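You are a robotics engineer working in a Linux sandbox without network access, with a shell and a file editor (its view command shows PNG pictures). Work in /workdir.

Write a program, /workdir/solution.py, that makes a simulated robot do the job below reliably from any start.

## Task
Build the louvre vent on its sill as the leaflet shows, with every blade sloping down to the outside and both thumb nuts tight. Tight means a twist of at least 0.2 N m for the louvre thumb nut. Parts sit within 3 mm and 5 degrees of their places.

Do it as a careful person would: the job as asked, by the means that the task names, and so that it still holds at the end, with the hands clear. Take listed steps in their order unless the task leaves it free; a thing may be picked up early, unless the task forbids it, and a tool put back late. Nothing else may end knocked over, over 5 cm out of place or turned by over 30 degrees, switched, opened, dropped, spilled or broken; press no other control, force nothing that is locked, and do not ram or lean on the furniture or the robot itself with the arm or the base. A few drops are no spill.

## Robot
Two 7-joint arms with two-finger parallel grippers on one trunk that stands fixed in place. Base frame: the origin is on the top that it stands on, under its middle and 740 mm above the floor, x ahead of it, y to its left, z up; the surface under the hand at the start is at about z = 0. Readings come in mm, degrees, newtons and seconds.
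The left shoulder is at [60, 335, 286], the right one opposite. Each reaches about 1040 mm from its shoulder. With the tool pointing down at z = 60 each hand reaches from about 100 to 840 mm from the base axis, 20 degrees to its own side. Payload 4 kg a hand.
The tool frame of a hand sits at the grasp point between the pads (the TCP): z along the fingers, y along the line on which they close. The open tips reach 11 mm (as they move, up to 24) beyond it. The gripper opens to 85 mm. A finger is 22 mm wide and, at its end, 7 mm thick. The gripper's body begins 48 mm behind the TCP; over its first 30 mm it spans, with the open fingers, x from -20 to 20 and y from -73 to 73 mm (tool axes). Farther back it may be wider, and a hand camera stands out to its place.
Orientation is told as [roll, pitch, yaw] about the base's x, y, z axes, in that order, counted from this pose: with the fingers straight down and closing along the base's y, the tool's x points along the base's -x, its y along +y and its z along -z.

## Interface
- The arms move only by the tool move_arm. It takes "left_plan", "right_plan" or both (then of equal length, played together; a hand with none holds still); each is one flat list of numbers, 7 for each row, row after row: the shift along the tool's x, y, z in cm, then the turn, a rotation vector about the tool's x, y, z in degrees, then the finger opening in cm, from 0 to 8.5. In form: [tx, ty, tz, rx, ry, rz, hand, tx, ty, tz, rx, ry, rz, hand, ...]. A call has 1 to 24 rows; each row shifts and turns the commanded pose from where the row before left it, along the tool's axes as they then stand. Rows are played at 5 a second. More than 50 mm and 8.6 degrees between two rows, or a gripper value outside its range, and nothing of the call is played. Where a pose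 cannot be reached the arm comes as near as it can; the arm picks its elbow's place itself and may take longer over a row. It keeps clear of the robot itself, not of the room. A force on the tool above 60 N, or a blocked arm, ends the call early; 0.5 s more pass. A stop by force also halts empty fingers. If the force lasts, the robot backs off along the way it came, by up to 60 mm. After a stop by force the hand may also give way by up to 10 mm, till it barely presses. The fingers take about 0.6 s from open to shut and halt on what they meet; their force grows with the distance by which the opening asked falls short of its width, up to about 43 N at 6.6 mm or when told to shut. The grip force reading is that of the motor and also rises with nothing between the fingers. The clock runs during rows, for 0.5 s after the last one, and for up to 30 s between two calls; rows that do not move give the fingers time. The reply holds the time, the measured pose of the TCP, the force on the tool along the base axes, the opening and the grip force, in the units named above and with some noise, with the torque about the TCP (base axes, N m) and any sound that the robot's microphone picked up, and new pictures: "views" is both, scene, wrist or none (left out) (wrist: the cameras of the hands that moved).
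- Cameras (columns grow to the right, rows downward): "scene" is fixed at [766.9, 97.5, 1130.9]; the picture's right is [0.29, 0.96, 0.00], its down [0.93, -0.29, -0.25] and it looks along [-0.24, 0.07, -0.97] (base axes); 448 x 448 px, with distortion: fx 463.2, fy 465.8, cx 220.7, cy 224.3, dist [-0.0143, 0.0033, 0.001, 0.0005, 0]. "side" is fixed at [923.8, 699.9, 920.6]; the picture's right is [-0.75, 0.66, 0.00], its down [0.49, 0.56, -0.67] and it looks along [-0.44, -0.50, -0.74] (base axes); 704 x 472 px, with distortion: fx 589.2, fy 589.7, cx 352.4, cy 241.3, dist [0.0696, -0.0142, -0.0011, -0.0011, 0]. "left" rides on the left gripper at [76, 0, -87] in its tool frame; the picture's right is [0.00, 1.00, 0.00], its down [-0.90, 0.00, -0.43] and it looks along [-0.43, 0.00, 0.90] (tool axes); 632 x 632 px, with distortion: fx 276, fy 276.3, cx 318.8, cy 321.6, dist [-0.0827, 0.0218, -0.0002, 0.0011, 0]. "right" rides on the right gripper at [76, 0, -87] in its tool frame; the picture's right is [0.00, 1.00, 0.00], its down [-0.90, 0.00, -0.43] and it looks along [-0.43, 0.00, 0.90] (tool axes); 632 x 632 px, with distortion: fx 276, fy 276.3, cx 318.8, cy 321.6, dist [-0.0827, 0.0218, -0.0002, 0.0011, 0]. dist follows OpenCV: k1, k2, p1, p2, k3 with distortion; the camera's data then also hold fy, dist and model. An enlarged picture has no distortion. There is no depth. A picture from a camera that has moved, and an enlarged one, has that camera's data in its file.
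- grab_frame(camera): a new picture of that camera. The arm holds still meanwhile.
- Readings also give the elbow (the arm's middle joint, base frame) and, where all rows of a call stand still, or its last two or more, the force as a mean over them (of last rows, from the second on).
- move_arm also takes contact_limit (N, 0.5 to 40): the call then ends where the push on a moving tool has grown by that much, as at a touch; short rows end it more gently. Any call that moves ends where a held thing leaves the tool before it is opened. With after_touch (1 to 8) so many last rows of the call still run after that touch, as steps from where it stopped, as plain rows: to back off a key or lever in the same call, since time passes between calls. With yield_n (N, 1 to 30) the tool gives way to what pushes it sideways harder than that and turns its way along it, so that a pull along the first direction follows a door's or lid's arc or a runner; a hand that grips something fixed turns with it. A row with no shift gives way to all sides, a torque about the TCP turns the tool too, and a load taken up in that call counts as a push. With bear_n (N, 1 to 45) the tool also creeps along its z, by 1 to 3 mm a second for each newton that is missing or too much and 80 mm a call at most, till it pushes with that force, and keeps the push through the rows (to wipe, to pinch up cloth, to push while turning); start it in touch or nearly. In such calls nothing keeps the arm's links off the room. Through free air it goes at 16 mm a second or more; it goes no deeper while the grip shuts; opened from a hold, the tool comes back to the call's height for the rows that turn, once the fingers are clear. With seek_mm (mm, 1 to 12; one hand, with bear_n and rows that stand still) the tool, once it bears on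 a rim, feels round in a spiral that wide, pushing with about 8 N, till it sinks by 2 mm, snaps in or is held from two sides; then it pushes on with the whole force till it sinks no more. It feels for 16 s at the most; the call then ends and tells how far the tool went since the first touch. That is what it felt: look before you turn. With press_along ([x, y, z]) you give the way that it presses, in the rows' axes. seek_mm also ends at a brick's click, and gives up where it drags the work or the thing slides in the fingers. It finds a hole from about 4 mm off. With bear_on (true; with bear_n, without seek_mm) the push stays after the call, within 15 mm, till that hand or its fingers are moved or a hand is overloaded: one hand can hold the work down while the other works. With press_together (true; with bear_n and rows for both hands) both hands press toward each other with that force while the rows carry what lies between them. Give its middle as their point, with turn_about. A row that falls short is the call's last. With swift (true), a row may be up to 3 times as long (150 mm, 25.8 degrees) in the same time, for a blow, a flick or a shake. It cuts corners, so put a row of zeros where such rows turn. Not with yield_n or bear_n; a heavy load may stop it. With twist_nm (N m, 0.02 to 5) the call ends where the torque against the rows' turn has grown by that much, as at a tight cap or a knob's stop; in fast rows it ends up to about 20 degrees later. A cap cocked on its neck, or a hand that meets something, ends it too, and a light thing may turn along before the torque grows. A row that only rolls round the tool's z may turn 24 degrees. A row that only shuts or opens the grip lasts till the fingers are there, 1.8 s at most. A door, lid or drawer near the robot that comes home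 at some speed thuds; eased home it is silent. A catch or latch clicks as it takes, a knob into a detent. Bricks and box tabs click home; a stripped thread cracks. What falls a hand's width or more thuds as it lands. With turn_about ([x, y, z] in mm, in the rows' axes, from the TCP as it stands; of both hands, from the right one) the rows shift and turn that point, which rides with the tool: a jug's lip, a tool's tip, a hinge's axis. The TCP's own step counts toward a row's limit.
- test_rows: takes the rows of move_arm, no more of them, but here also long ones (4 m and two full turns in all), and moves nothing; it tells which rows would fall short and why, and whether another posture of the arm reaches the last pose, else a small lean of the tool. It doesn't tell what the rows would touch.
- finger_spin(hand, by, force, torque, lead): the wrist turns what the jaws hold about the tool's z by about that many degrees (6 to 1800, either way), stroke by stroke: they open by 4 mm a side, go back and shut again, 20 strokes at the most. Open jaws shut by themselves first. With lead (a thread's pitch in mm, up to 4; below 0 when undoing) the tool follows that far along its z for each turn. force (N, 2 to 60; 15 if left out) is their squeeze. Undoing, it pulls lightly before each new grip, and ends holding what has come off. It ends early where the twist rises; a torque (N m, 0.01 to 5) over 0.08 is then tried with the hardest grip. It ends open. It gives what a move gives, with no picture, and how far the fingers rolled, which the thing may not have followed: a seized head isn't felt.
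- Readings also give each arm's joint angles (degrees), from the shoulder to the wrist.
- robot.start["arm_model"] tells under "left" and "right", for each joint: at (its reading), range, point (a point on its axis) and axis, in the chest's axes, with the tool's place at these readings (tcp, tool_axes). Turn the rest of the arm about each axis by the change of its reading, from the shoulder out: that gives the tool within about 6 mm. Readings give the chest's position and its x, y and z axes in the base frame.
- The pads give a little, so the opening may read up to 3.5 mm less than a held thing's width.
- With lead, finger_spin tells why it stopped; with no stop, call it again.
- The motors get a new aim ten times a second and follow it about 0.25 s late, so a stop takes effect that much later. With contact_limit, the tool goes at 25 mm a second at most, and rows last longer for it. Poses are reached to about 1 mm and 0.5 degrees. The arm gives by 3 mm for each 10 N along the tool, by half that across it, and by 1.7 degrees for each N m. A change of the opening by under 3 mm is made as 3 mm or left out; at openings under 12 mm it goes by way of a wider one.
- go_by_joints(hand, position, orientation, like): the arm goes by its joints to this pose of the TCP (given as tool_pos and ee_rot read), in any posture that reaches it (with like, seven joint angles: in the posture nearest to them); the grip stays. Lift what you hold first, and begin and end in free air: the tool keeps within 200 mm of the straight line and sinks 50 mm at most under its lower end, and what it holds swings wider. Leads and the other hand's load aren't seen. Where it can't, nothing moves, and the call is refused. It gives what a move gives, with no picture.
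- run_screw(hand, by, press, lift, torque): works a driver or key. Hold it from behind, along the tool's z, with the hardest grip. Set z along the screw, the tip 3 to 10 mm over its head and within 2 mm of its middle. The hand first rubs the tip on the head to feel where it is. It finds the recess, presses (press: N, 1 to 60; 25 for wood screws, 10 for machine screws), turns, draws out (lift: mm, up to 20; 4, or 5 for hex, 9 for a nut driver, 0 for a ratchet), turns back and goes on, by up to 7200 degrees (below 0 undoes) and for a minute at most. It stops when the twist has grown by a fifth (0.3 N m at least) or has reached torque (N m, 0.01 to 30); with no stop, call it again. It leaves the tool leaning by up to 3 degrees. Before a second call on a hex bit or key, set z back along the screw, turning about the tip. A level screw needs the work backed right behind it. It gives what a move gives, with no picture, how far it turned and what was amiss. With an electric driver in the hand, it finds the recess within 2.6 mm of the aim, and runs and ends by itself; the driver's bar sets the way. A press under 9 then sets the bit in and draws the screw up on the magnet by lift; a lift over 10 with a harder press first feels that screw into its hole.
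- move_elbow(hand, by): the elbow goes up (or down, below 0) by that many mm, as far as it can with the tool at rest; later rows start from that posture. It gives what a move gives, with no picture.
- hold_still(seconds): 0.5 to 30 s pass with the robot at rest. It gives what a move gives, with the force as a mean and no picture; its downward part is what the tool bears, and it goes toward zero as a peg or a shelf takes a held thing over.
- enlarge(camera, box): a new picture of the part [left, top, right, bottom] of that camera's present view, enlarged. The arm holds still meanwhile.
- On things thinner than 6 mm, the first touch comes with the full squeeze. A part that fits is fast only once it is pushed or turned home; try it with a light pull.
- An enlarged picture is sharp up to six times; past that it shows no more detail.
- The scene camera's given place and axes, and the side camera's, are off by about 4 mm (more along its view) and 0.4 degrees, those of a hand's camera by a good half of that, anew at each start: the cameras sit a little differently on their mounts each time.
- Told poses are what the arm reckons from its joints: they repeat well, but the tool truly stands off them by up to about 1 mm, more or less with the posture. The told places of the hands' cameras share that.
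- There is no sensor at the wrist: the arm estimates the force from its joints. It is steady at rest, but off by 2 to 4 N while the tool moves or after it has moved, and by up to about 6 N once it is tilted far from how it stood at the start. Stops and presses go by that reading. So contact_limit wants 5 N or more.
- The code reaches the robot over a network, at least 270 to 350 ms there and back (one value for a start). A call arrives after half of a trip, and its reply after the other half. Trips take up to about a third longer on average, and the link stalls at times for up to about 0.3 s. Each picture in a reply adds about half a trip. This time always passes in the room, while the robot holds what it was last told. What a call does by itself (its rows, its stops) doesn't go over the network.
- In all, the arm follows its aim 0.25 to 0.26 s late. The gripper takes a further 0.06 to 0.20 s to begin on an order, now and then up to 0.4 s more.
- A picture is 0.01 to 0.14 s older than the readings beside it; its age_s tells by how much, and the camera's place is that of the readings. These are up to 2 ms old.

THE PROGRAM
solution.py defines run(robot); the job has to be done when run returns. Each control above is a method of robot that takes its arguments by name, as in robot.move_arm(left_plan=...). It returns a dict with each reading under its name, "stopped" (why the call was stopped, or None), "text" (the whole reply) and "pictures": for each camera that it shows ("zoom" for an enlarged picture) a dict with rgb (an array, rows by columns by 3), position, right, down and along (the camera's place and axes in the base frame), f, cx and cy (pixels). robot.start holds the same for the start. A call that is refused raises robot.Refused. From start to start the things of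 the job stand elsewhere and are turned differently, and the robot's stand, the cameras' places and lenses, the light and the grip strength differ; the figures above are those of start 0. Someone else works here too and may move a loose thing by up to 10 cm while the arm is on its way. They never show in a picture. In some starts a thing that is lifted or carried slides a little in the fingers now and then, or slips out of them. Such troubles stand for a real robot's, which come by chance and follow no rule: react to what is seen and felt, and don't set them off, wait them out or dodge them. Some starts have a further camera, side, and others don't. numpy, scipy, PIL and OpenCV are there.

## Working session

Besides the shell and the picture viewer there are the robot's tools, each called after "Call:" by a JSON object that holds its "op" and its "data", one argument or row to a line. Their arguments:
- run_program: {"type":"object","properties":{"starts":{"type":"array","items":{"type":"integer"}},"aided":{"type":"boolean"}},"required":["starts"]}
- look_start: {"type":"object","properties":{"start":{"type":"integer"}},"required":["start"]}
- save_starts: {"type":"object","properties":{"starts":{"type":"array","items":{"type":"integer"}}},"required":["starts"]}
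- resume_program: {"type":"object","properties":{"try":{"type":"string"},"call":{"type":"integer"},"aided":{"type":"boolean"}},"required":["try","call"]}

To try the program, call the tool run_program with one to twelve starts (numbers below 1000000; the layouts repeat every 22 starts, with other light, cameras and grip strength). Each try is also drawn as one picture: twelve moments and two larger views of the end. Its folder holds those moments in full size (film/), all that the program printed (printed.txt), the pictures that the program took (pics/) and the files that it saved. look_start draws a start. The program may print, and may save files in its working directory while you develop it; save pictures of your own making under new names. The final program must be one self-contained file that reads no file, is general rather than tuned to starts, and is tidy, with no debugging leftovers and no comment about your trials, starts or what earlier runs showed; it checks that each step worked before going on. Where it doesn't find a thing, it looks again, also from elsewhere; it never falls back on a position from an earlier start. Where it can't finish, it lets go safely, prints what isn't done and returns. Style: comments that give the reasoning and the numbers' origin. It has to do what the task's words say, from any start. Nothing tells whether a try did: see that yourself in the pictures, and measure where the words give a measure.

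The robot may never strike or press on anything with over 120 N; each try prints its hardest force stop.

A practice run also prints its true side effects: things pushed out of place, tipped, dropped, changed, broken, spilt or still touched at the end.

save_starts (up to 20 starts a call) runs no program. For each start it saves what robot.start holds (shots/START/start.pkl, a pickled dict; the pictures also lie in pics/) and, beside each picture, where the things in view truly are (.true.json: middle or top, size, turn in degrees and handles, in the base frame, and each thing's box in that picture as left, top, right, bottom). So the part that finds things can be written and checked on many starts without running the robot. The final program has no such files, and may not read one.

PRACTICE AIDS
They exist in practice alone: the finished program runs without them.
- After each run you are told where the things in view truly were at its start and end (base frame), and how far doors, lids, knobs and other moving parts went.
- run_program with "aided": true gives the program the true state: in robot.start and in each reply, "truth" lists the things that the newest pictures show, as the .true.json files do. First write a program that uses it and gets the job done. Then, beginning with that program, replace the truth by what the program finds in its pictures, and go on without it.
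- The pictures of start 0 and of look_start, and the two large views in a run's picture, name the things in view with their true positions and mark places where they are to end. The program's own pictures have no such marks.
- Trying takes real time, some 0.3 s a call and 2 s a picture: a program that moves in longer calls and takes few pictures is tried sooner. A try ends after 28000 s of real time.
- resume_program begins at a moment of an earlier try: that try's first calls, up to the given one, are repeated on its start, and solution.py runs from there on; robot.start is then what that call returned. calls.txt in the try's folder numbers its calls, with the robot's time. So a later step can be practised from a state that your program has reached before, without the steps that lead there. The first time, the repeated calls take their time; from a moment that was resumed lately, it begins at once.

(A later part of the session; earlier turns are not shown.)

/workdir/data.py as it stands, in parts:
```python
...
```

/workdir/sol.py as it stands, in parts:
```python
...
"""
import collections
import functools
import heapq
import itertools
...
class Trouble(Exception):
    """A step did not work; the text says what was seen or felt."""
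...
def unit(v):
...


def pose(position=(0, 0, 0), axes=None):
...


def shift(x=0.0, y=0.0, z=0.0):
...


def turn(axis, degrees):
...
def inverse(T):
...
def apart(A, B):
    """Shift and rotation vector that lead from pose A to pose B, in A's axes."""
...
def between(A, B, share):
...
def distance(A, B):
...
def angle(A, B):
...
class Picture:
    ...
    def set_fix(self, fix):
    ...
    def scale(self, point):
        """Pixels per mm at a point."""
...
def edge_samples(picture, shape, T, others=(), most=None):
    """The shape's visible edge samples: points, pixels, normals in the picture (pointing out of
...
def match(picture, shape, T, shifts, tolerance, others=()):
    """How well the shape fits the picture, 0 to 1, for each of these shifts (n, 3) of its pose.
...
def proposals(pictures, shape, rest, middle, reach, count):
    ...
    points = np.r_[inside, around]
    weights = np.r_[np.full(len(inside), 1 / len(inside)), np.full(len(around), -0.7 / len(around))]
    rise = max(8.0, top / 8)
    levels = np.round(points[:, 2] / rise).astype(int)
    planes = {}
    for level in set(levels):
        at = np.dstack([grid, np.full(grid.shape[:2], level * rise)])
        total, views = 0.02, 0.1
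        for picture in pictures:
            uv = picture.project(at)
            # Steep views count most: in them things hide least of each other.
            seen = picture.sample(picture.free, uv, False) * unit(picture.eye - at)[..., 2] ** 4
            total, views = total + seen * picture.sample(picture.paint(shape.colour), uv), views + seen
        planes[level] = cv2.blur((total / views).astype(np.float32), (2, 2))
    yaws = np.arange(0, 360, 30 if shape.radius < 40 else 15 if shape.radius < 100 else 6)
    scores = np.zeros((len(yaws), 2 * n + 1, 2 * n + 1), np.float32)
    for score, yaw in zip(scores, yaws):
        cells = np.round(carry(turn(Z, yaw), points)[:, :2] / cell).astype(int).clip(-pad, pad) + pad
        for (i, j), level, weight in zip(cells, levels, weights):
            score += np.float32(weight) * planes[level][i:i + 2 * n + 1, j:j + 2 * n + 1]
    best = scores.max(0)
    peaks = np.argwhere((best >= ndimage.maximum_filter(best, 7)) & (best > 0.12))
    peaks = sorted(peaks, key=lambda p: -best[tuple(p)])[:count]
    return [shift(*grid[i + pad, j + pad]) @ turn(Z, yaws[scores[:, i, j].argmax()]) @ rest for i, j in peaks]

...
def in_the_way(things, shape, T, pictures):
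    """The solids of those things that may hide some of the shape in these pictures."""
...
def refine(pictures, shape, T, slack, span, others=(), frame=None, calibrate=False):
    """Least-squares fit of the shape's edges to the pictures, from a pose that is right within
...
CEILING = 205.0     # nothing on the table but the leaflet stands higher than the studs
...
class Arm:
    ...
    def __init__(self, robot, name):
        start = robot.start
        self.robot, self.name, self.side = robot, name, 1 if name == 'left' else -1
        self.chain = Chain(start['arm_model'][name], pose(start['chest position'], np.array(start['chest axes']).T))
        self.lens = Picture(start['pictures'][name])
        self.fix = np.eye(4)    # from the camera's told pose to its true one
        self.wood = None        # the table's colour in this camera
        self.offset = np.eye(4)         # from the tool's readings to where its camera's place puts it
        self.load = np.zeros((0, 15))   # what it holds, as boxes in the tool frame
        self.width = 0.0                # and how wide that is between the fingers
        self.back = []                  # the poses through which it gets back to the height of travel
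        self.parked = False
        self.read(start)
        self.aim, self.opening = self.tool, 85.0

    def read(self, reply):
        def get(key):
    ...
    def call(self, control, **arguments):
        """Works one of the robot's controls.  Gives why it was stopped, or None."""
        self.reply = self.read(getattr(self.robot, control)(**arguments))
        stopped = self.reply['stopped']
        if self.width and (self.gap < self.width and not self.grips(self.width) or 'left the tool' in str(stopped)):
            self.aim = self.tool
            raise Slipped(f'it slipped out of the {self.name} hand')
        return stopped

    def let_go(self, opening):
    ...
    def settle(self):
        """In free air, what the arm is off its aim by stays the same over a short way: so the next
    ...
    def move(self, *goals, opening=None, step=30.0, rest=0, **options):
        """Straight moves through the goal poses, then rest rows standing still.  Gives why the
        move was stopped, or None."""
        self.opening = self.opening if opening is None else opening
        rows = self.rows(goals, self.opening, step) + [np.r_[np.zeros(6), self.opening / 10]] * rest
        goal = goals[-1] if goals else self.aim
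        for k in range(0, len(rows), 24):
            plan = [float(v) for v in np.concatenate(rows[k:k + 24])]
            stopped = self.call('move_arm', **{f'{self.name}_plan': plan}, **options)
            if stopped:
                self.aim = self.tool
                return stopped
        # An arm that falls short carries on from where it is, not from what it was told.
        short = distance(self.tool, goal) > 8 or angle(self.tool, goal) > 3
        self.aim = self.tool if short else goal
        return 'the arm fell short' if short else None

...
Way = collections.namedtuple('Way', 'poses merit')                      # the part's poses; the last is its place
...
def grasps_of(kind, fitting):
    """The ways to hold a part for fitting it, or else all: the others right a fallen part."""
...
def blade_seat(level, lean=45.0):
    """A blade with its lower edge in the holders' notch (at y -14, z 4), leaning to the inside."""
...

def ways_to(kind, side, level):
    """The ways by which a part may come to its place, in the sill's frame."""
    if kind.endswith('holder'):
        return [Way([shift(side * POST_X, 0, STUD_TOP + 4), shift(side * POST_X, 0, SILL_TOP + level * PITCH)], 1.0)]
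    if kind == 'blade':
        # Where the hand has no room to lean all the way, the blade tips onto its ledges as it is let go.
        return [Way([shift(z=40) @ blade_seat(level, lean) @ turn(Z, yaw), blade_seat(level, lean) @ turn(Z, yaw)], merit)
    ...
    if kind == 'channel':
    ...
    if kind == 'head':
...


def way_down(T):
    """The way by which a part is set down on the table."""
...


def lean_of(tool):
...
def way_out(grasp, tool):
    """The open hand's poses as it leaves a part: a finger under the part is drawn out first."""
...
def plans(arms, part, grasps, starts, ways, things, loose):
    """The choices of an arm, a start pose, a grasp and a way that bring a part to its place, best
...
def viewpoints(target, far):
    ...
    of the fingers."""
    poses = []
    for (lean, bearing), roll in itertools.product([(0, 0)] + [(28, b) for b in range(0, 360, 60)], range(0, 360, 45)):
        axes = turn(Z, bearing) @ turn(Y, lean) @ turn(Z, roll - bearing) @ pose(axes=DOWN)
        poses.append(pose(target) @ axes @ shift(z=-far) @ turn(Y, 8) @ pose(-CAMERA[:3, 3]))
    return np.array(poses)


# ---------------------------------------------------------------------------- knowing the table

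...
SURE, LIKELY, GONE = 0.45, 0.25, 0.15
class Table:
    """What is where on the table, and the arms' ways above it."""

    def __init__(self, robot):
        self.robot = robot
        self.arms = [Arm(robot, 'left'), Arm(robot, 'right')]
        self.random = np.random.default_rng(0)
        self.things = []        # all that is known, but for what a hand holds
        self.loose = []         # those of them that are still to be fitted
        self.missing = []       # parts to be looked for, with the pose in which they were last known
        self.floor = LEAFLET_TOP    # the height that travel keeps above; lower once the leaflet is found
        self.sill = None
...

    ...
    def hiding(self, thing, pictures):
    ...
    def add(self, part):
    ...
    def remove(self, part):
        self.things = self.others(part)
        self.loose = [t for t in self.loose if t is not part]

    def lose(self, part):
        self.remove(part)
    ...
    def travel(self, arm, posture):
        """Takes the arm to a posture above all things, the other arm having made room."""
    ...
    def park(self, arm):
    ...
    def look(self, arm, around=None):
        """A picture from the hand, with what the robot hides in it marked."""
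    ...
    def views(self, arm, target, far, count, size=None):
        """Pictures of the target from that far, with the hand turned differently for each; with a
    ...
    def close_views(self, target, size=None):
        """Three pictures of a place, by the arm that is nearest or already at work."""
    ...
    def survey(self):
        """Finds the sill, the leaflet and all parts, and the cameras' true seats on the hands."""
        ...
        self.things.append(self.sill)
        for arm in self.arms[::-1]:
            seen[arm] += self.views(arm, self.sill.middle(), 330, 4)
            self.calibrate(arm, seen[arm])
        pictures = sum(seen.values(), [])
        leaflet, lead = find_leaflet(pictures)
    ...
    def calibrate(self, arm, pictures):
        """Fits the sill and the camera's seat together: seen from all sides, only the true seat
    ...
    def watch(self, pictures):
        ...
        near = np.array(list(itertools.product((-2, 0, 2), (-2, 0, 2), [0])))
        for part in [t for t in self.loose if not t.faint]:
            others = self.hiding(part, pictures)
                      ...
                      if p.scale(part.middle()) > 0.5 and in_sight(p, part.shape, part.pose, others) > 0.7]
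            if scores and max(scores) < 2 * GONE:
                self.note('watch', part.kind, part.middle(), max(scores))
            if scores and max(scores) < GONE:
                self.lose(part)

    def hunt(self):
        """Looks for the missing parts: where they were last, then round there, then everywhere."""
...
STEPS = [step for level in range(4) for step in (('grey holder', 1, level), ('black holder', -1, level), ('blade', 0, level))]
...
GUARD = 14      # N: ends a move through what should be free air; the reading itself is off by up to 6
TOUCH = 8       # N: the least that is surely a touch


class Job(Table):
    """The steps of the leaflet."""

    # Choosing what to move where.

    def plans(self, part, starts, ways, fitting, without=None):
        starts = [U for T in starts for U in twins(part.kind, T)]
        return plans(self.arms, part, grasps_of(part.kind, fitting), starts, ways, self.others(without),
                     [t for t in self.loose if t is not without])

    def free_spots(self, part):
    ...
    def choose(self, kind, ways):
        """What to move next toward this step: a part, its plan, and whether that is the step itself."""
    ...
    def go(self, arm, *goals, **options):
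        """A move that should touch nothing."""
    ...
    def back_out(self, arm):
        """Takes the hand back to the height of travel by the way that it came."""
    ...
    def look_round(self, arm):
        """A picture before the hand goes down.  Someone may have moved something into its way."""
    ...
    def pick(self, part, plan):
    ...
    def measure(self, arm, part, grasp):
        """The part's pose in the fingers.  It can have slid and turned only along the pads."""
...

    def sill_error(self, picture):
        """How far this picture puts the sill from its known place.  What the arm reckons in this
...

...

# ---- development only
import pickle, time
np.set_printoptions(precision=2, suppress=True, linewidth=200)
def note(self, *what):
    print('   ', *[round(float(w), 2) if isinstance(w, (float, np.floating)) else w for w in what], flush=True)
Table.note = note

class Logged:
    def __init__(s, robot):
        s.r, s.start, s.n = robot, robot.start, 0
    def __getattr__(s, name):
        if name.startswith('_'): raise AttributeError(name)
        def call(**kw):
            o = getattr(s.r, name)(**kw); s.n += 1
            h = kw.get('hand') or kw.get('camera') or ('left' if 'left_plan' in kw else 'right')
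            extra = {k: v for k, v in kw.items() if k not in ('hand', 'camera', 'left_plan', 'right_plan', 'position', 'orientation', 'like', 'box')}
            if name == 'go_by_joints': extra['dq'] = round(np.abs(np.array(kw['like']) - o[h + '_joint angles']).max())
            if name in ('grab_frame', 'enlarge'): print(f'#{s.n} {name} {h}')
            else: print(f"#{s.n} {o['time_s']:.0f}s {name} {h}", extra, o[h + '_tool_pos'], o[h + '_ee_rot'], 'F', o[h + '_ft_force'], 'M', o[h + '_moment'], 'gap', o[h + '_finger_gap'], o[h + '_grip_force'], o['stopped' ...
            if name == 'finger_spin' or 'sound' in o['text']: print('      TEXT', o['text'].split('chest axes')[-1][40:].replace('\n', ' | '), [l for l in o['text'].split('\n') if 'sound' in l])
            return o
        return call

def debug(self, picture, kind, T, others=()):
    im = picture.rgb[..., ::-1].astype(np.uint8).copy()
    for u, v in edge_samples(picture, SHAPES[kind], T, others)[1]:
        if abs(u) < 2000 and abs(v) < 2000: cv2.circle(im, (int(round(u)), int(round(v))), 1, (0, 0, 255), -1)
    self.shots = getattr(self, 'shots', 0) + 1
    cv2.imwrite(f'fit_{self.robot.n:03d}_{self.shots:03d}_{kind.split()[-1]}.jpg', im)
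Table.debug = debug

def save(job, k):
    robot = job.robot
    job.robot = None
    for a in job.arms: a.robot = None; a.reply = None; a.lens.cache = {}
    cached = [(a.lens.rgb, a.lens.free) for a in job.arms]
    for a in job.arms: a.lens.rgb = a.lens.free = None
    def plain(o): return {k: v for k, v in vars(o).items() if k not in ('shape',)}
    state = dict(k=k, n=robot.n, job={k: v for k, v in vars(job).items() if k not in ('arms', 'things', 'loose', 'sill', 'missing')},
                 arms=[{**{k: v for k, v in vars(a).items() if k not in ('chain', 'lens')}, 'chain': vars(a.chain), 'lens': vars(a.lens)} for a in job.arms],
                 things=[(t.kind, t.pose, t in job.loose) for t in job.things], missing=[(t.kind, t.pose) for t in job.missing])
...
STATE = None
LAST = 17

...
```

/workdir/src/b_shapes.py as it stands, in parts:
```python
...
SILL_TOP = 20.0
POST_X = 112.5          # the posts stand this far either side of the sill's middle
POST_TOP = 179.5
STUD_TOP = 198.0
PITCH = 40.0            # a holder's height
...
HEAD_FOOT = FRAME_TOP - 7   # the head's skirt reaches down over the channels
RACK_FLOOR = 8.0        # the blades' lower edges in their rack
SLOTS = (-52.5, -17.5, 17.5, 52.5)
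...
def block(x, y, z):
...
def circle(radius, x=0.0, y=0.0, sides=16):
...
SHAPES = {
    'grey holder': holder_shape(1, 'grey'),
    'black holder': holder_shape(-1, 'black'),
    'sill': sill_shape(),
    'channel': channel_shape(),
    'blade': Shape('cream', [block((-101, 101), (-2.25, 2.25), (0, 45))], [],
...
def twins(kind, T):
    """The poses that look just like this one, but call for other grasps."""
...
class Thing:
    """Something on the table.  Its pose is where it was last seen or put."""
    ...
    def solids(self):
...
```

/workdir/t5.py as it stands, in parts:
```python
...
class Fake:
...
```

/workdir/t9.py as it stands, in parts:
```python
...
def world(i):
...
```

View /workdir/v/m.png

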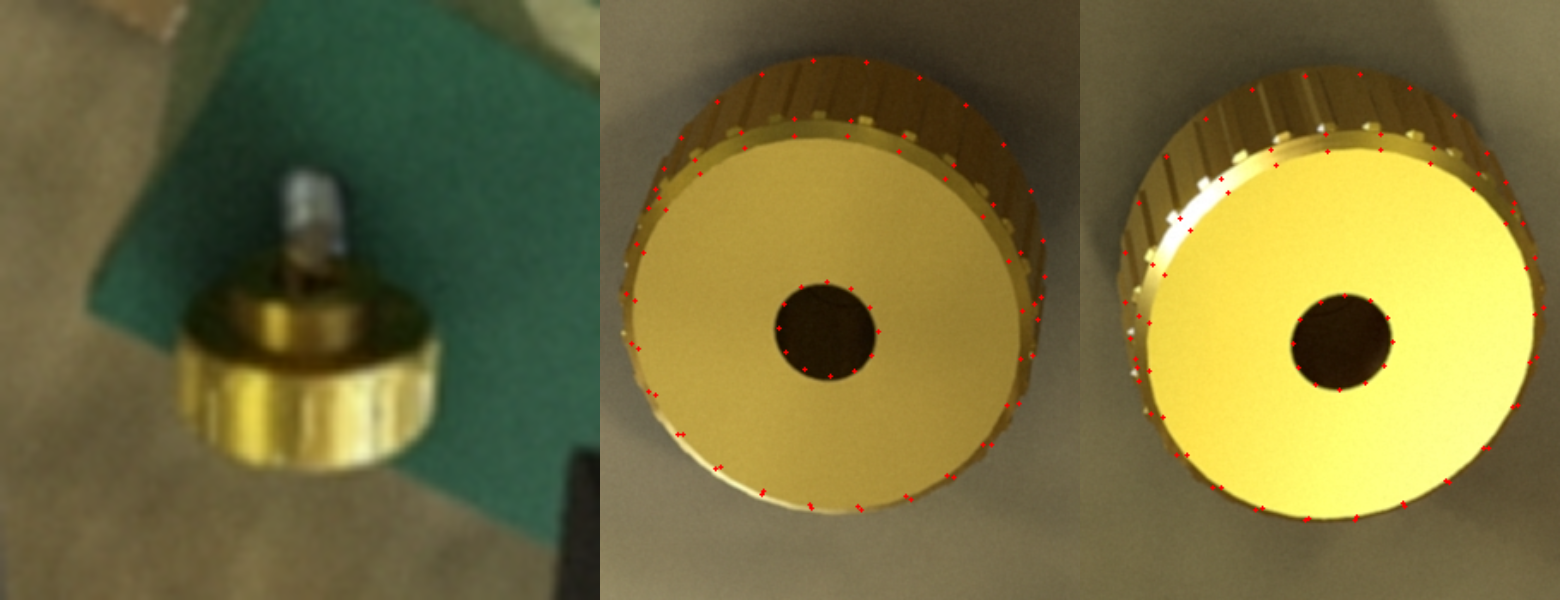

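```bash
cd /workdir && python3 - <<'E'
p='src/a_base.py'; s=open(p).read()
s=s.replace("import collections\n","import collections\nimport copy\n")
open(p,'w').write(s)

p='src/b_shapes.py'; s=open(p).read()
s=s.replace("RACK_FLOOR = 8.0 ","NUT_FOOT = HEAD_FOOT + 12\nTHREAD_START = 192.0    # a nut drops this far over its stud before the thread takes\nRACK_FLOOR = 8.0 ")
s=s.rstrip('\n')+'''


def joined(things):
    """One shape, in the base frame, with the edges and solids of all these things."""
    whole = copy.copy(things[0].shape)
    whole.points = np.concatenate([carry(t.pose, t.shape.points) for t in things])
    for name in ('tangents', 'faces'):
        setattr(whole, name, np.concatenate([getattr(t.shape, name) @ t.pose[:3, :3].T for t in things]))
    for name in ('rim', 'sharp', 'length'):
        setattr(whole, name, np.concatenate([getattr(t.shape, name) for t in things]))
    whole.solids = [planes for t in things for planes in t.solids()]
    return whole


'''
open(p,'w').write(s)

p='src/d_arm.py'; s=open(p).read()
s=s.replace('''        self.reply = self.read(getattr(self.robot, control)(**arguments))
        stopped = self.reply['stopped']
''','''        try:
            self.reply = self.read(getattr(self.robot, control)(**arguments))
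        except self.robot.Refused as refusal:
            raise Trouble(f'{control} was refused: {refusal}') from None
        stopped = self.reply['stopped']
''')
s=s.replace("        self.wood = None        # the table","        self.bias = np.eye(4)   # from the sill's known place to where this arm saw it\n        self.wood = None        # the table")
open(p,'w').write(s)

p='src/e_plan.py'; s=open(p).read()
old=s[s.index("def ways_to("):s.index("def way_down(")]
new='''def seat_of(kind, side, level):
    """Where a part belongs, in the sill's frame."""
    if kind == 'blade':
        return blade_seat(level)
    if kind == 'channel':
        return shift(side * (POST_X - 4), 0, SILL_TOP) @ turn(Z, 90 + 90 * side)
    return shift(side * POST_X, 0, {'head': HEAD_FOOT, 'nut': NUT_FOOT}.get(kind, SILL_TOP + level * PITCH))


def ways_to(kind, side, level):
    """The ways by which a part may come to its place, in the sill's frame."""
    seat = seat_of(kind, side, level)
    over = shift(side * POST_X, 0, STUD_TOP + 4)
    if kind == 'blade':
        # Where the hand has no room to lean all the way, the blade tips onto its ledges as it is let go.
        return [Way([shift(z=40) @ blade_seat(level, lean) @ turn(Z, yaw), blade_seat(level, lean) @ turn(Z, yaw)], merit)
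                for lean, merit in ((45, 1.0), (35, 0.75), (25, 0.5)) for yaw in (0, 180)]
    if kind == 'channel':
        return [Way([seat @ shift(-35, 0, 1.5), seat], 1.0)]
    if kind == 'head':
        # It comes from the side, so that it does not hide the frame from the camera.
        return [Way([T @ turn(Z, yaw) for T in (shift(0, y, 10) @ over, over, seat)], 1.0) for yaw in (0, 180) for y in (-75, 75)]
    if kind == 'nut':
        on = shift(z=THREAD_START - NUT_FOOT) @ seat
        return [Way([T @ turn(Z, yaw) for T in (over, on, on @ turn(Z, -120))], 1.0) for yaw in range(0, 360, 30)]
    return [Way([over, seat], 1.0)]


'''
s=s.replace(old,new)
open(p,'w').write(s)

p='src/f_job.py'; s=open(p).read()
s=s.replace("        self.missing = []  ","        self.fitted = []        # and those that are, in the leaflet's order\n        self.missing = []  ")
s=s.replace('''        self.loose = [t for t in self.loose if t is not part]
''','''        self.loose = [t for t in self.loose if t is not part]
        self.fitted = [t for t in self.fitted if t is not part]
''')
s=s.replace('''        for arm in self.arms[::-1]:
            seen[arm] += self.views(arm, self.sill.middle(), 330, 4)
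            self.calibrate(arm, seen[arm])
''','''        poses = []
        for arm in self.arms:
            seen[arm] += self.views(arm, self.sill.middle(), 330, 4)
            poses.append(self.calibrate(arm, seen[arm]))
        self.sill.pose = between(*poses, 0.5)
        for arm, T in zip(self.arms, poses):
            arm.bias = T @ inverse(self.sill.pose)
''')
s=s.replace('''        for picture in pictures:
            picture.set_fix(arm.fix)

    def note(self, *what):
        pass

    def debug(self, *what):
        pass
''','''        for picture in pictures:
            picture.set_fix(arm.fix)
        return self.sill.pose
''')
s=s.replace('''        for part in [t for t in self.loose if not t.faint]:''','''        # A blade lies loose on its ledges till the next holders are on.
        for part in [t for t in self.loose + [t for t in self.fitted[-1:] if t.kind == 'blade'] if not t.faint]:''')
s=s.replace('''            if scores and max(scores) < 2 * GONE:
                self.note('watch', part.kind, part.middle(), max(scores))
''','''            if scores and max(scores) < 1.5 * GONE: self.note('watch', part.kind, part.middle(), max(scores))
''')
s=s.replace('''        for picture in pictures:
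            self.debug(picture, part.kind, T, others)
''','''        self.debug(pictures, part.kind, T, others)
''')
open(p,'w').write(s)

p='src/g_build.py'; s=open(p).read()
s=s.replace('''        for picture in pictures:
            self.debug(picture, part.kind, T, fingers)
''','''        self.debug(pictures, part.kind, T, fingers)
''')
old=s[s.index("    def sill_error("):]
new='''    def frame_error(self, arm, picture, without=None):
        """How far this picture puts the sill and what is on it from their known place.  What the
        arm reckons in this posture is off by as much, so goals near the sill are moved alike."""
        built = [t for t in [self.sill] + self.fitted if t is not without]
        others = in_the_way([t for t in self.things if t not in built], self.sill.shape, self.sill.pose, [picture])
        error, share = refine([picture], joined(built), arm.bias, (1, 1, 1, 0.15, 0.15, 0.15), 2, others, picture.frame)
        self.note('frame', share, apart(self.sill.pose @ shift(z=180), error @ self.sill.pose @ shift(z=180)))
        return error if share > 0.4 else arm.bias

    def place(self, part, plan, fitting):
        arm, grasp = plan.arm, plan.grasp
        self.travel(arm, plan.place)
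        picture = self.look_round(arm)
        error = self.frame_error(arm, picture) if fitting else np.eye(4)
        held = self.measure(arm, part, grasp)
        goals = [error @ T @ inverse(held) for T in plan.way.poses]
        arm.back = [arm.tool]
        arm.settle()
        self.go(arm, goals[0])
        arm.back.append(goals[0])
        arm.settle()
        (getattr(self, 'fit_' + part.kind.split()[-1]) if fitting else self.lower)(arm, *goals[1:])
        self.note('at seat', apart(goals[-1] @ held, arm.tool @ held))
        arm.let_go(grasp.opening)
        part.pose = plan.way.poses[-1]
        self.add(part)
        arm.back = way_out(grasp, arm.tool)[:0:-1]

    def carry(self, part, plan, fitting):
        """Brings a part to its place.  One that will not go there is put back."""
        arm = plan.arm
        self.pick(part, plan)
        undo = plan._replace(way=way_down(part.pose), place=plan.pick)
        for goal in (plan, plan, undo, undo):
            try:
                self.back_out(arm)
                self.place(part, goal, fitting and goal is plan)
                break
            except Slipped:
                part.pose = arm.tool @ inverse(plan.grasp.tool)
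                self.missing.append(part)
                arm.let_go(plan.grasp.opening)
                raise
            except Trouble as trouble:
                print(f'{part.kind}: {trouble}')
        self.back_out(arm)
        if goal is undo:
            self.failed.append(plan)
            raise Trouble(f'the {part.kind} did not get to its place')

    # Fitting.  Each gets the tool's poses along the rest of the part's way.

    def lower(self, arm, goal):
        """Sets the part down by touch.  Gives how far above the goal it came to rest."""
        arm.move(shift(z=-2) @ goal, step=1.5, contact_limit=TOUCH)
        return arm.tool[2, 3] - goal[2, 3]

    def thread_on(self, arm, goal):
        """Lowers a part over a stud or a post.  Where it lands on a rim, the hand feels round."""
        for _ in range(3):
            if self.lower(arm, goal) < SEATED:
                return
            arm.move(rest=2, bear_n=10, seek_mm=3, press_along=(-arm.tool[2, :3]).tolist())
            arm.settle()
            goal = shift(*(arm.tool - goal)[:2, 3]) @ goal
        if self.lower(arm, goal) > SEATED:
            raise Trouble('it does not go on')

    def fit_holder(self, arm, seat):
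        def above(height):
            return shift(z=height - arm.tool[2, 3]) @ arm.aim

        self.thread_on(arm, shift(z=POST_TOP - 10 - STUD_TOP - 4) @ arm.aim)
        arm.settle()
        # Guided by the post it goes faster, and some rubbing is no stop.
        arm.move(above(min(seat[2, 3] + 5, arm.tool[2, 3])), contact_limit=20)
        self.thread_on(arm, above(seat[2, 3]))

    def fit_blade(self, arm, seat):
        arm.move(shift(z=5) @ seat, step=3, contact_limit=TOUCH)
        if self.lower(arm, seat) > SEATED:
            raise Trouble('it does not get down to its ledges')

    def fit_channel(self, arm, seat):
        inward = unit((seat - arm.tool)[:3, 3] * [1, 1, 0])
        arm.move(pose(inward * 2.5 + Z * 1.5) @ seat, step=2, contact_limit=TOUCH + 2)
        if (seat - arm.tool)[:3, 3] @ inward > 2.5:
            raise Trouble('it does not slide on')
        self.lower(arm, shift(z=-1.5) @ arm.aim)

    def fit_head(self, arm, over, seat):
        self.go(arm, over)
        arm.back.append(over)
        arm.settle()
        self.thread_on(arm, seat)

    def fit_nut(self, arm, on, turned):
        self.thread_on(arm, on)
        # A first part of a turn under a light push starts the thread.
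        arm.move(arm.aim @ inverse(on) @ turned, bear_n=5)
        arm.settle()

    def seated(self, part, seat, pictures, error):
        """Whether these pictures show the part in its seat, as closely as the task asks."""
        T = error @ seat
        others = in_the_way(self.others(part), part.shape, T, pictures)
        slack = (2, 2, 5, 2, 2, 0) if part.kind == 'nut' else (2, 2, 2, 2, 2, 2)
        U, share = refine(pictures, part.shape, T, slack, 4, others)
        score = max(match(p, part.shape, U, np.zeros((1, 3)), 1.5 / p.scale(U[:3, 3]), others)[0] for p in pictures)
        off = np.abs(apart(T @ pose(part.shape.middle), U @ pose(part.shape.middle)))
        self.note('seated', part.kind, score, share, apart(T, U))
        self.debug(pictures, part.kind, U, others)
        return share > 0.6 and score > GONE and (off < (3, 3, 6 if part.kind == 'nut' else 3, 5, 5, 5)).all()

    def next_seat(self):
        step = STEPS[len(self.fitted)]
        return self.sill.pose @ (shift(z=THREAD_START - NUT_FOOT - 1) if step[0] == 'nut' else np.eye(4)) @ seat_of(*step)

    def accept(self, part):
        part.pose, part.faint = self.next_seat(), False
        self.remove(part)
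        self.things.append(part)
        self.fitted.append(part)

    def advance(self):
        """Does the next step of the leaflet, or a move that prepares it."""
        step = STEPS[len(self.fitted)]
        ways = [Way([self.sill.pose @ T for T in way.poses], way.merit) for way in ways_to(*step)]
        part, plan, fitting = self.choose(step[0], ways)
        self.note('PLAN', step, part.kind, fitting, plan.arm.name, plan.merit, 'lean', lean_of(plan.start @ plan.grasp.tool), lean_of(plan.way.poses[-1] @ plan.grasp.tool), part.middle())
        self.carry(part, plan, fitting)
        if fitting:
            picture = self.look(plan.arm)
            if not self.seated(part, self.next_seat(), [picture], self.frame_error(plan.arm, picture)):
                self.lose(part)
                raise Trouble(f'the {part.kind} is not seen in its place')
            self.accept(part)

    def regroup(self):
        """After a setback: the hands come up, and what is missing is looked for, first in its place."""
        for arm in self.arms:
            self.back_out(arm)
        if len(self.fitted) < len(STEPS):
            kind, seat = STEPS[len(self.fitted)][0], self.next_seat()
            middle = carry(seat, SHAPES[kind].middle)
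            for part in [t for t in self.missing if t.kind == kind and np.linalg.norm((t.middle() - middle)[:2]) < 50][:1]:
                pictures = self.close_views(middle, 0.7 * part.shape.radius + 15)
                if pictures and self.seated(part, seat, pictures, np.eye(4)):
                    self.missing.remove(part)
                    self.accept(part)
        self.hunt()

    def tighten(self, nut):
        """Spins a nut down its stud till it takes the torque, and makes sure that it then sits on the head."""
        plan = next(self.plans(nut, [nut.pose], [way_down(T) for T in twins('nut', nut.pose)], True), None)
        if not plan:
            raise Trouble('no hand gets at the nut')
        arm, grasp = plan.arm, plan.grasp
        self.travel(arm, plan.pick)
        arm.back = [arm.tool]
        error = self.frame_error(arm, self.look(arm), nut)
        picture = self.look(arm, nut.middle() + block(*[(-18, 18)] * 3))
        T, share = refine([picture], nut.shape, error @ plan.start, (1, 1, 3, 0, 0, 0), 4, self.hiding(nut, [picture]))
        self.note('nut', share, apart(error @ plan.start, T))
        self.debug([picture], 'nut', T)
        if share < 0.5:
            self.lose(nut)
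            raise Trouble('the nut is not on its stud')
        arm.settle()
        self.go(arm, T @ grasp.tool, opening=grasp.opening)
        stopped, rolled = None, 0
        # The M6 thread has a pitch of 1 mm; the nut has some 7 mm to go.
        while not stopped and rolled < 10 * 360:
            stopped = arm.call('finger_spin', hand=arm.name, by=min(1800, 10 * 360 + 6 - rolled), force=20, torque=TORQUE, lead=1)
            rolled += max(abs(arm.reply['fingers rolled']), 90)
        arm.settle()
        arm.let_go(grasp.opening)
        arm.back = way_out(grasp, arm.tool)[:0:-1]
        self.back_out(arm)
        picture = self.look(arm, nut.middle() + block(*[(-18, 18)] * 3))
        T = refine([picture], nut.shape, shift(z=-min(rolled / 360, T[2, 3] - NUT_FOOT)) @ T, (1, 1, 3, 0, 0, 0), 4)[0]
        nut.pose = shift(z=T[2, 3] - nut.pose[2, 3]) @ nut.pose
        self.note('tightened', rolled, T[2, 3])
        if 'torque' not in str(stopped) or T[2, 3] > NUT_FOOT + 3:
            raise Trouble(f'the nut stands {T[2, 3] - NUT_FOOT:.0f} mm over the head; the turning ended so: {stopped}')

    def build(self):
        self.survey()
        self.carry_on()

    def carry_on(self):
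        tries = collections.Counter()
        while self.twists:
            stage = len(self.fitted), len(self.twists)
            tries[stage] += 1
            if tries[stage] > TRIES:
                raise Trouble('too many tries')
            self.note('STAGE', stage)
            try:
                if self.setback:
                    self.setback = False
                    self.regroup()
                elif len(self.fitted) < len(STEPS):
                    self.advance()
                else:
                    self.tighten(min(self.fitted[-2:], key=lambda t: distance(t.pose, self.sill.pose @ seat_of('nut', self.twists[0], 0))))
                    self.twists.pop(0)
            except Trouble as trouble:
                print(f'setback: {trouble}')
                self.setback = True

    def withdraw(self):
        """Leaves the hands empty and clear."""
        for arm in self.arms:
            with contextlib.suppress(Trouble):
                self.back_out(arm)
                if arm.width:
                    arm.back = [arm.tool]
                    arm.move(shift(z=-arm.tool[2, 3]) @ arm.tool, contact_limit=TOUCH)
            with contextlib.suppress(Trouble):
                if arm.width:
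                    arm.let_go(arm.width + 16)
                self.back_out(arm)
        for arm in self.arms:
            with contextlib.suppress(Trouble):
                self.park(arm)

    def undone(self):
        parts = [f'{kind} {level + 1}' if kind[-6:] in ('holder', 'blade') else kind for kind, _, level in STEPS[len(self.fitted):]]
        return ', '.join(parts + ['tightening the nuts'] * bool(self.twists))


def run(robot):
    job = Job(robot)
    try:
        job.build()
    except Trouble as trouble:
        print(f'Stopped: {trouble}.')
    job.withdraw()
    print(f'Not done: {job.undone()}.' if job.twists else 'The louvre vent is built and both nuts are tight.')


'''
s=s.replace(old,new)
s=s.replace('''TOUCH = 8       # N: the least that is surely a touch
''','''TOUCH = 8       # N: the least that is surely a touch
SEATED = 3.5    # mm: a touch this near the expected height is the seat; the nearest rim lies 5 mm higher
TORQUE = 0.4    # N m: twice what is asked, since the wrist's reading is off by some 0.1
TRIES = 14      # moves and searches that one step may take
''')
s=s.replace('''    # Choosing what to move where.
''','''    def __init__(self, robot):
        super().__init__(robot)
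        self.failed = []            # plans that met something
        self.setback = False
        self.twists = [1, -1, 1]    # the first nut is tried again once the second has pulled the head down

    # Choosing what to move where.
''')
s=s.replace('''        starts = [U for T in starts for U in twins(part.kind, T)]
        return plans(self.arms, part, grasps_of(part.kind, fitting), starts, ways, self.others(without),
                     [t for t in self.loose if t is not without])
''','''        """The plans for a part, best first; those much like one that has failed come last."""
        def ends(plan):
            return [T @ plan.grasp.tool for T in (plan.start, plan.way.poses[-1])]

        starts, doubtful = [U for T in starts for U in twins(part.kind, T)], []
        for plan in plans(self.arms, part, grasps_of(part.kind, fitting), starts, ways, self.others(without),
                          [t for t in self.loose if t is not without]):
            if any(plan.arm is old.arm and all(distance(A, B) < 15 and angle(A, B) < 12 for A, B in zip(ends(plan), ends(old)))
                   for old in self.failed):
                doubtful.append(plan)
            else:
                yield plan
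        yield from doubtful
''')
s=s.replace('''            if stopped:
                self.lose(part)
''','''            if stopped:
                self.failed.append(plan)
                self.lose(part)
''')
open(p,'w').write(s)
s=open('src/a_base.py').read().replace("import copy\n","import contextlib\nimport copy\n"); open('src/a_base.py','w').write(s)

open('src/z_dev.py','w').write('''# ---- development only
import pickle, time, traceback
np.set_printoptions(precision=2, suppress=True, linewidth=200)
def note(self, *what):
    if what[0] == 'STAGE':
        return save(self)
    print('   ', *[round(float(w), 2) if isinstance(w, (float, np.floating)) else w for w in what], flush=True)
Table.note = note

class Logged:
    def __init__(s, robot):
        s.r, s.start, s.n, s.Refused = robot, robot.start, 0, robot.Refused
    def __getattr__(s, name):
        if name.startswith('_'): raise AttributeError(name)
        def call(**kw):
            s.n += 1; o = getattr(s.r, name)(**kw)
            h = kw.get('hand') or kw.get('camera') or ('left' if 'left_plan' in kw else 'right')
            extra = {k: v for k, v in kw.items() if k not in ('hand', 'camera', 'left_plan', 'right_plan', 'position', 'orientation', 'like', 'box', 'press_along')}
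            if name == 'go_by_joints': extra['dq'] = round(np.abs(np.array(kw['like']) - o[h + '_joint angles']).max())
            if name in ('grab_frame', 'enlarge'): print(f'#{s.n} {name} {h}')
            else:
                more = o['text'].split('chest axes')[-1].split('\\n')[1:] + [l for l in o['text'].split('\\n') if 'sound' in l]
                print(f"#{s.n} {o['time_s']:.0f}s {name} {h}", extra, o[h + '_tool_pos'], o[h + '_ee_rot'], 'F', o[h + '_ft_force'], 'M', o[h + '_moment'], 'gap', o[h + '_finger_gap'], o[h + '_grip_force'], ' | '.join(l[:110] for l in more), flush=True)
            return o
        return call

def debug(self, pictures, kind, T, others=()):
    for k, picture in enumerate(pictures):
        im = picture.rgb[..., ::-1].astype(np.uint8).copy()
        for u, v in edge_samples(picture, SHAPES[kind], T, others)[1]:
            if abs(u) < 2000 and abs(v) < 2000: cv2.circle(im, (int(round(u)), int(round(v))), 1, (0, 0, 255), -1)
        cv2.imwrite(f'fit_{self.robot.n:03d}_{k}_{kind.split()[-1]}.jpg', im)
Table.debug = debug

def save(job):
    robot = job.robot
    for a in job.arms: a.lens.rgb = a.lens.free = None; a.lens.cache = {}
    state = dict(n=robot.n, job={k: v for k, v in vars(job).items() if k not in ('robot', 'arms', 'things', 'loose', 'sill', 'missing', 'fitted', 'failed')},
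                 arms=[{**{k: v for k, v in vars(a).items() if k not in ('chain', 'lens', 'robot', 'reply')}, 'chain': vars(a.chain), 'lens': vars(a.lens)} for a in job.arms],
                 things=[(t.kind, t.pose, t in job.loose) for t in job.things], missing=[(t.kind, t.pose) for t in job.missing],
                 fitted=[job.things.index(t) for t in job.fitted])
    pickle.dump(state, open(f'state_{robot.n:03d}.pkl', 'wb'))
    print(f'=== fitted {len(job.fitted)} at call {robot.n}', flush=True)

def restore(robot, state):
    def make(cls, d):
        o = cls.__new__(cls); o.__dict__.update(d); return o
    job = make(Job, state['job']); job.robot = robot; robot.n = state['n']; job.failed = []
    job.arms = [make(Arm, {**a, 'chain': make(Chain, a['chain']), 'lens': make(Picture, a['lens']), 'robot': robot}) for a in state['arms']]
    job.things = [Thing(k, T) for k, T, _ in state['things']]
    job.loose = [t for t, s in zip(job.things, state['things']) if s[2]]
    job.missing = [Thing(*m) for m in state['missing']]
    job.fitted = [job.things[k] for k in state['fitted']]
    job.sill = next(t for t in job.things if t.kind == 'sill')
    return job

STATE = None
LAST = 99
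final_run, final_advance, final_withdraw = run, Job.advance, Job.withdraw

def advance(self):
    if len(self.fitted) >= LAST: raise KeyboardInterrupt
    final_advance(self)
Job.advance = advance

def run(robot):
    import builtins
    t0 = time.time(); said = []
    def tee(*a, **k):
        if a and isinstance(a[0], str) and not a[0].startswith(('#', '   ', '===')): said.append(f'[{robot.n}] ' + a[0][:130])
        builtins.print(*a, **k)
    globals()['print'] = tee
    robot = Logged(robot)
    try:
        if STATE:
            import base64
            job = restore(robot, pickle.loads(base64.b64decode(STATE))); job.carry_on(); job.withdraw()
        else:
            final_run(robot)
    except KeyboardInterrupt:
        pass
    except Exception:
        traceback.print_exc(); said.append(traceback.format_exc()[-600:])
    builtins.print('.' * 1500)
    builtins.print('\\n'.join(said), 'wall', round(time.time() - t0), 'cpu', round(time.process_time()))
''')
s=open('mk.py').read().replace("LAST = 17","LAST = 99"); open('mk.py','w').write(s)
E
python3 mk.py && python3 -m pyflakes sol.py 2>/dev/null | head; python3 - <<'E'
# offline feasibility over layouts with the Job's own choose()
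open('/workdir/t9.py','w').write(open('/workdir/t9.py').read().split("if __name__")[0]+'''
def make_job(i):
    s,S,parts,fx=world(i); job=Job(Fake(s)); job.things=fx+parts; job.loose=list(parts); job.sill=fx[0]; job.floor=CEILING
    hull = ConvexHull([t.middle()[:2] for t in job.things]).equations
    grid = np.array(list(itertools.product(range(0, 900, 20), range(-600, 600, 20), [0.0])))
    job.spots = grid[(grid[:, :2] @ hull[:, :2].T + hull[:, 2]).max(1) < 0]
    return job
if __name__=='__main__':
  for i in map(int,sys.argv[1:]):
    job=make_job(i); out=[]; t0=time.time(); n=0
    while len(job.fitted)<16 and n<30:
        step=STEPS[len(job.fitted)]; n+=1
        ways=[Way([job.sill.pose@T for T in w.poses],w.merit) for w in ways_to(*step)]
        try: part,pl,f=job.choose(step[0],ways)
        except Trouble as e:
            out.append(step[0][:5]+':XXXX'); c=[t for t in job.loose if t.kind==step[0]]
            if not c: break
            job.accept(c[0]); continue
        out.append(f'{"" if f else "RELAY-"}{part.kind[:3]}:{pl.arm.name[0]}{pl.merit:.2f}/{lean_of(pl.way.poses[-1]@pl.grasp.tool):.0f}')
        if f: job.accept(part)
        else: part.pose=pl.way.poses[-1]
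    print(i,' '.join(out),round(time.time()-t0),flush=True)
''')
E
export OMP_NUM_THREADS=1; (python3 t9.py 0 2 4 6 8 10 12 14 16 18 20 > o1.txt 2>&1 &) ; python3 t9.py 1 3 5 7 9 11 13 15 17 19 21 > o2.txt 2>&1; sleep 20; sort -n o1.txt o2.txt
```

```text
                     ^^^
                     ^^^
    for i in map(int,sys.argv[1:]):
    for i in map(int,sys.argv[1:]):
  File "/workdir/t9.py", line 9, in <module>
  File "/workdir/t9.py", line 9, in <module>
NameError: name 'sys' is not defined. Did you forget to import 'sys'?
NameError: name 'sys' is not defined. Did you forget to import 'sys'?
Traceback (most recent call last):
Traceback (most recent call last):
```

```bash
cd /workdir && ls && cat t9.py && wc -l src/*.py && cat mk.py
```

```text
build.sh
data.py
fixed.pkl
kin0.py
kin1.py
lib0.py
mk.py
mont.py
o1.txt
o2.txt
pics
runs
shots
sol.py
solution.py
src
start0
t1.py
t10.py
t11.py
t2.py
t3.py
t4.py
t5.py
t6.py
t7.py
t8.py
t9.py
tri.py
v

def make_job(i):
    s,S,parts,fx=world(i); job=Job(Fake(s)); job.things=fx+parts; job.loose=list(parts); job.sill=fx[0]; job.floor=CEILING
    hull = ConvexHull([t.middle()[:2] for t in job.things]).equations
    grid = np.array(list(itertools.product(range(0, 900, 20), range(-600, 600, 20), [0.0])))
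    job.spots = grid[(grid[:, :2] @ hull[:, :2].T + hull[:, 2]).max(1) < 0]
    return job
if __name__=='__main__':
  for i in map(int,sys.argv[1:]):
    job=make_job(i); out=[]; t0=time.time(); n=0
    while len(job.fitted)<16 and n<30:
        step=STEPS[len(job.fitted)]; n+=1
        ways=[Way([job.sill.pose@T for T in w.poses],w.merit) for w in ways_to(*step)]
        try: part,pl,f=job.choose(step[0],ways)
        except Trouble as e:
            out.append(step[0][:5]+':XXXX'); c=[t for t in job.loose if t.kind==step[0]]
            if not c: break
            job.accept(c[0]); continue
        out.append(f'{"" if f else "RELAY-"}{part.kind[:3]}:{pl.arm.name[0]}{pl.merit:.2f}/{lean_of(pl.way.poses[-1]@pl.grasp.tool):.0f}')
        if f: job.accept(part)
        else: part.pose=pl.way.poses[-1]
    print(i,' '.join(out),round(time.time()-t0),flush=True)
   148 src/a_base.py
   204 src/b_shapes.py
   390 src/c_vision.py
   351 src/d_arm.py
   187 src/e_plan.py
   244 src/f_job.py
   418 src/g_build.py
    85 src/z_dev.py
  2027 total
# usage: mk.py [LAST] [state.pkl]  -> solution.py (development build)
import sys,glob,base64,pickle
s=''.join(open(f).read() for f in sorted(glob.glob('/workdir/src/*.py')))
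open('/workdir/sol.py','w').write(s)
if len(sys.argv)>1: s=s.replace('LAST = 99',f'LAST = {sys.argv[1]}')
if len(sys.argv)>2:
    b=open(sys.argv[2],'rb').read(); print('resume at call',pickle.loads(b)['n'])
    s=s.replace('STATE = None',f'STATE = {base64.b64encode(b)!r}')
open('/workdir/solution.py','w').write(s)
```

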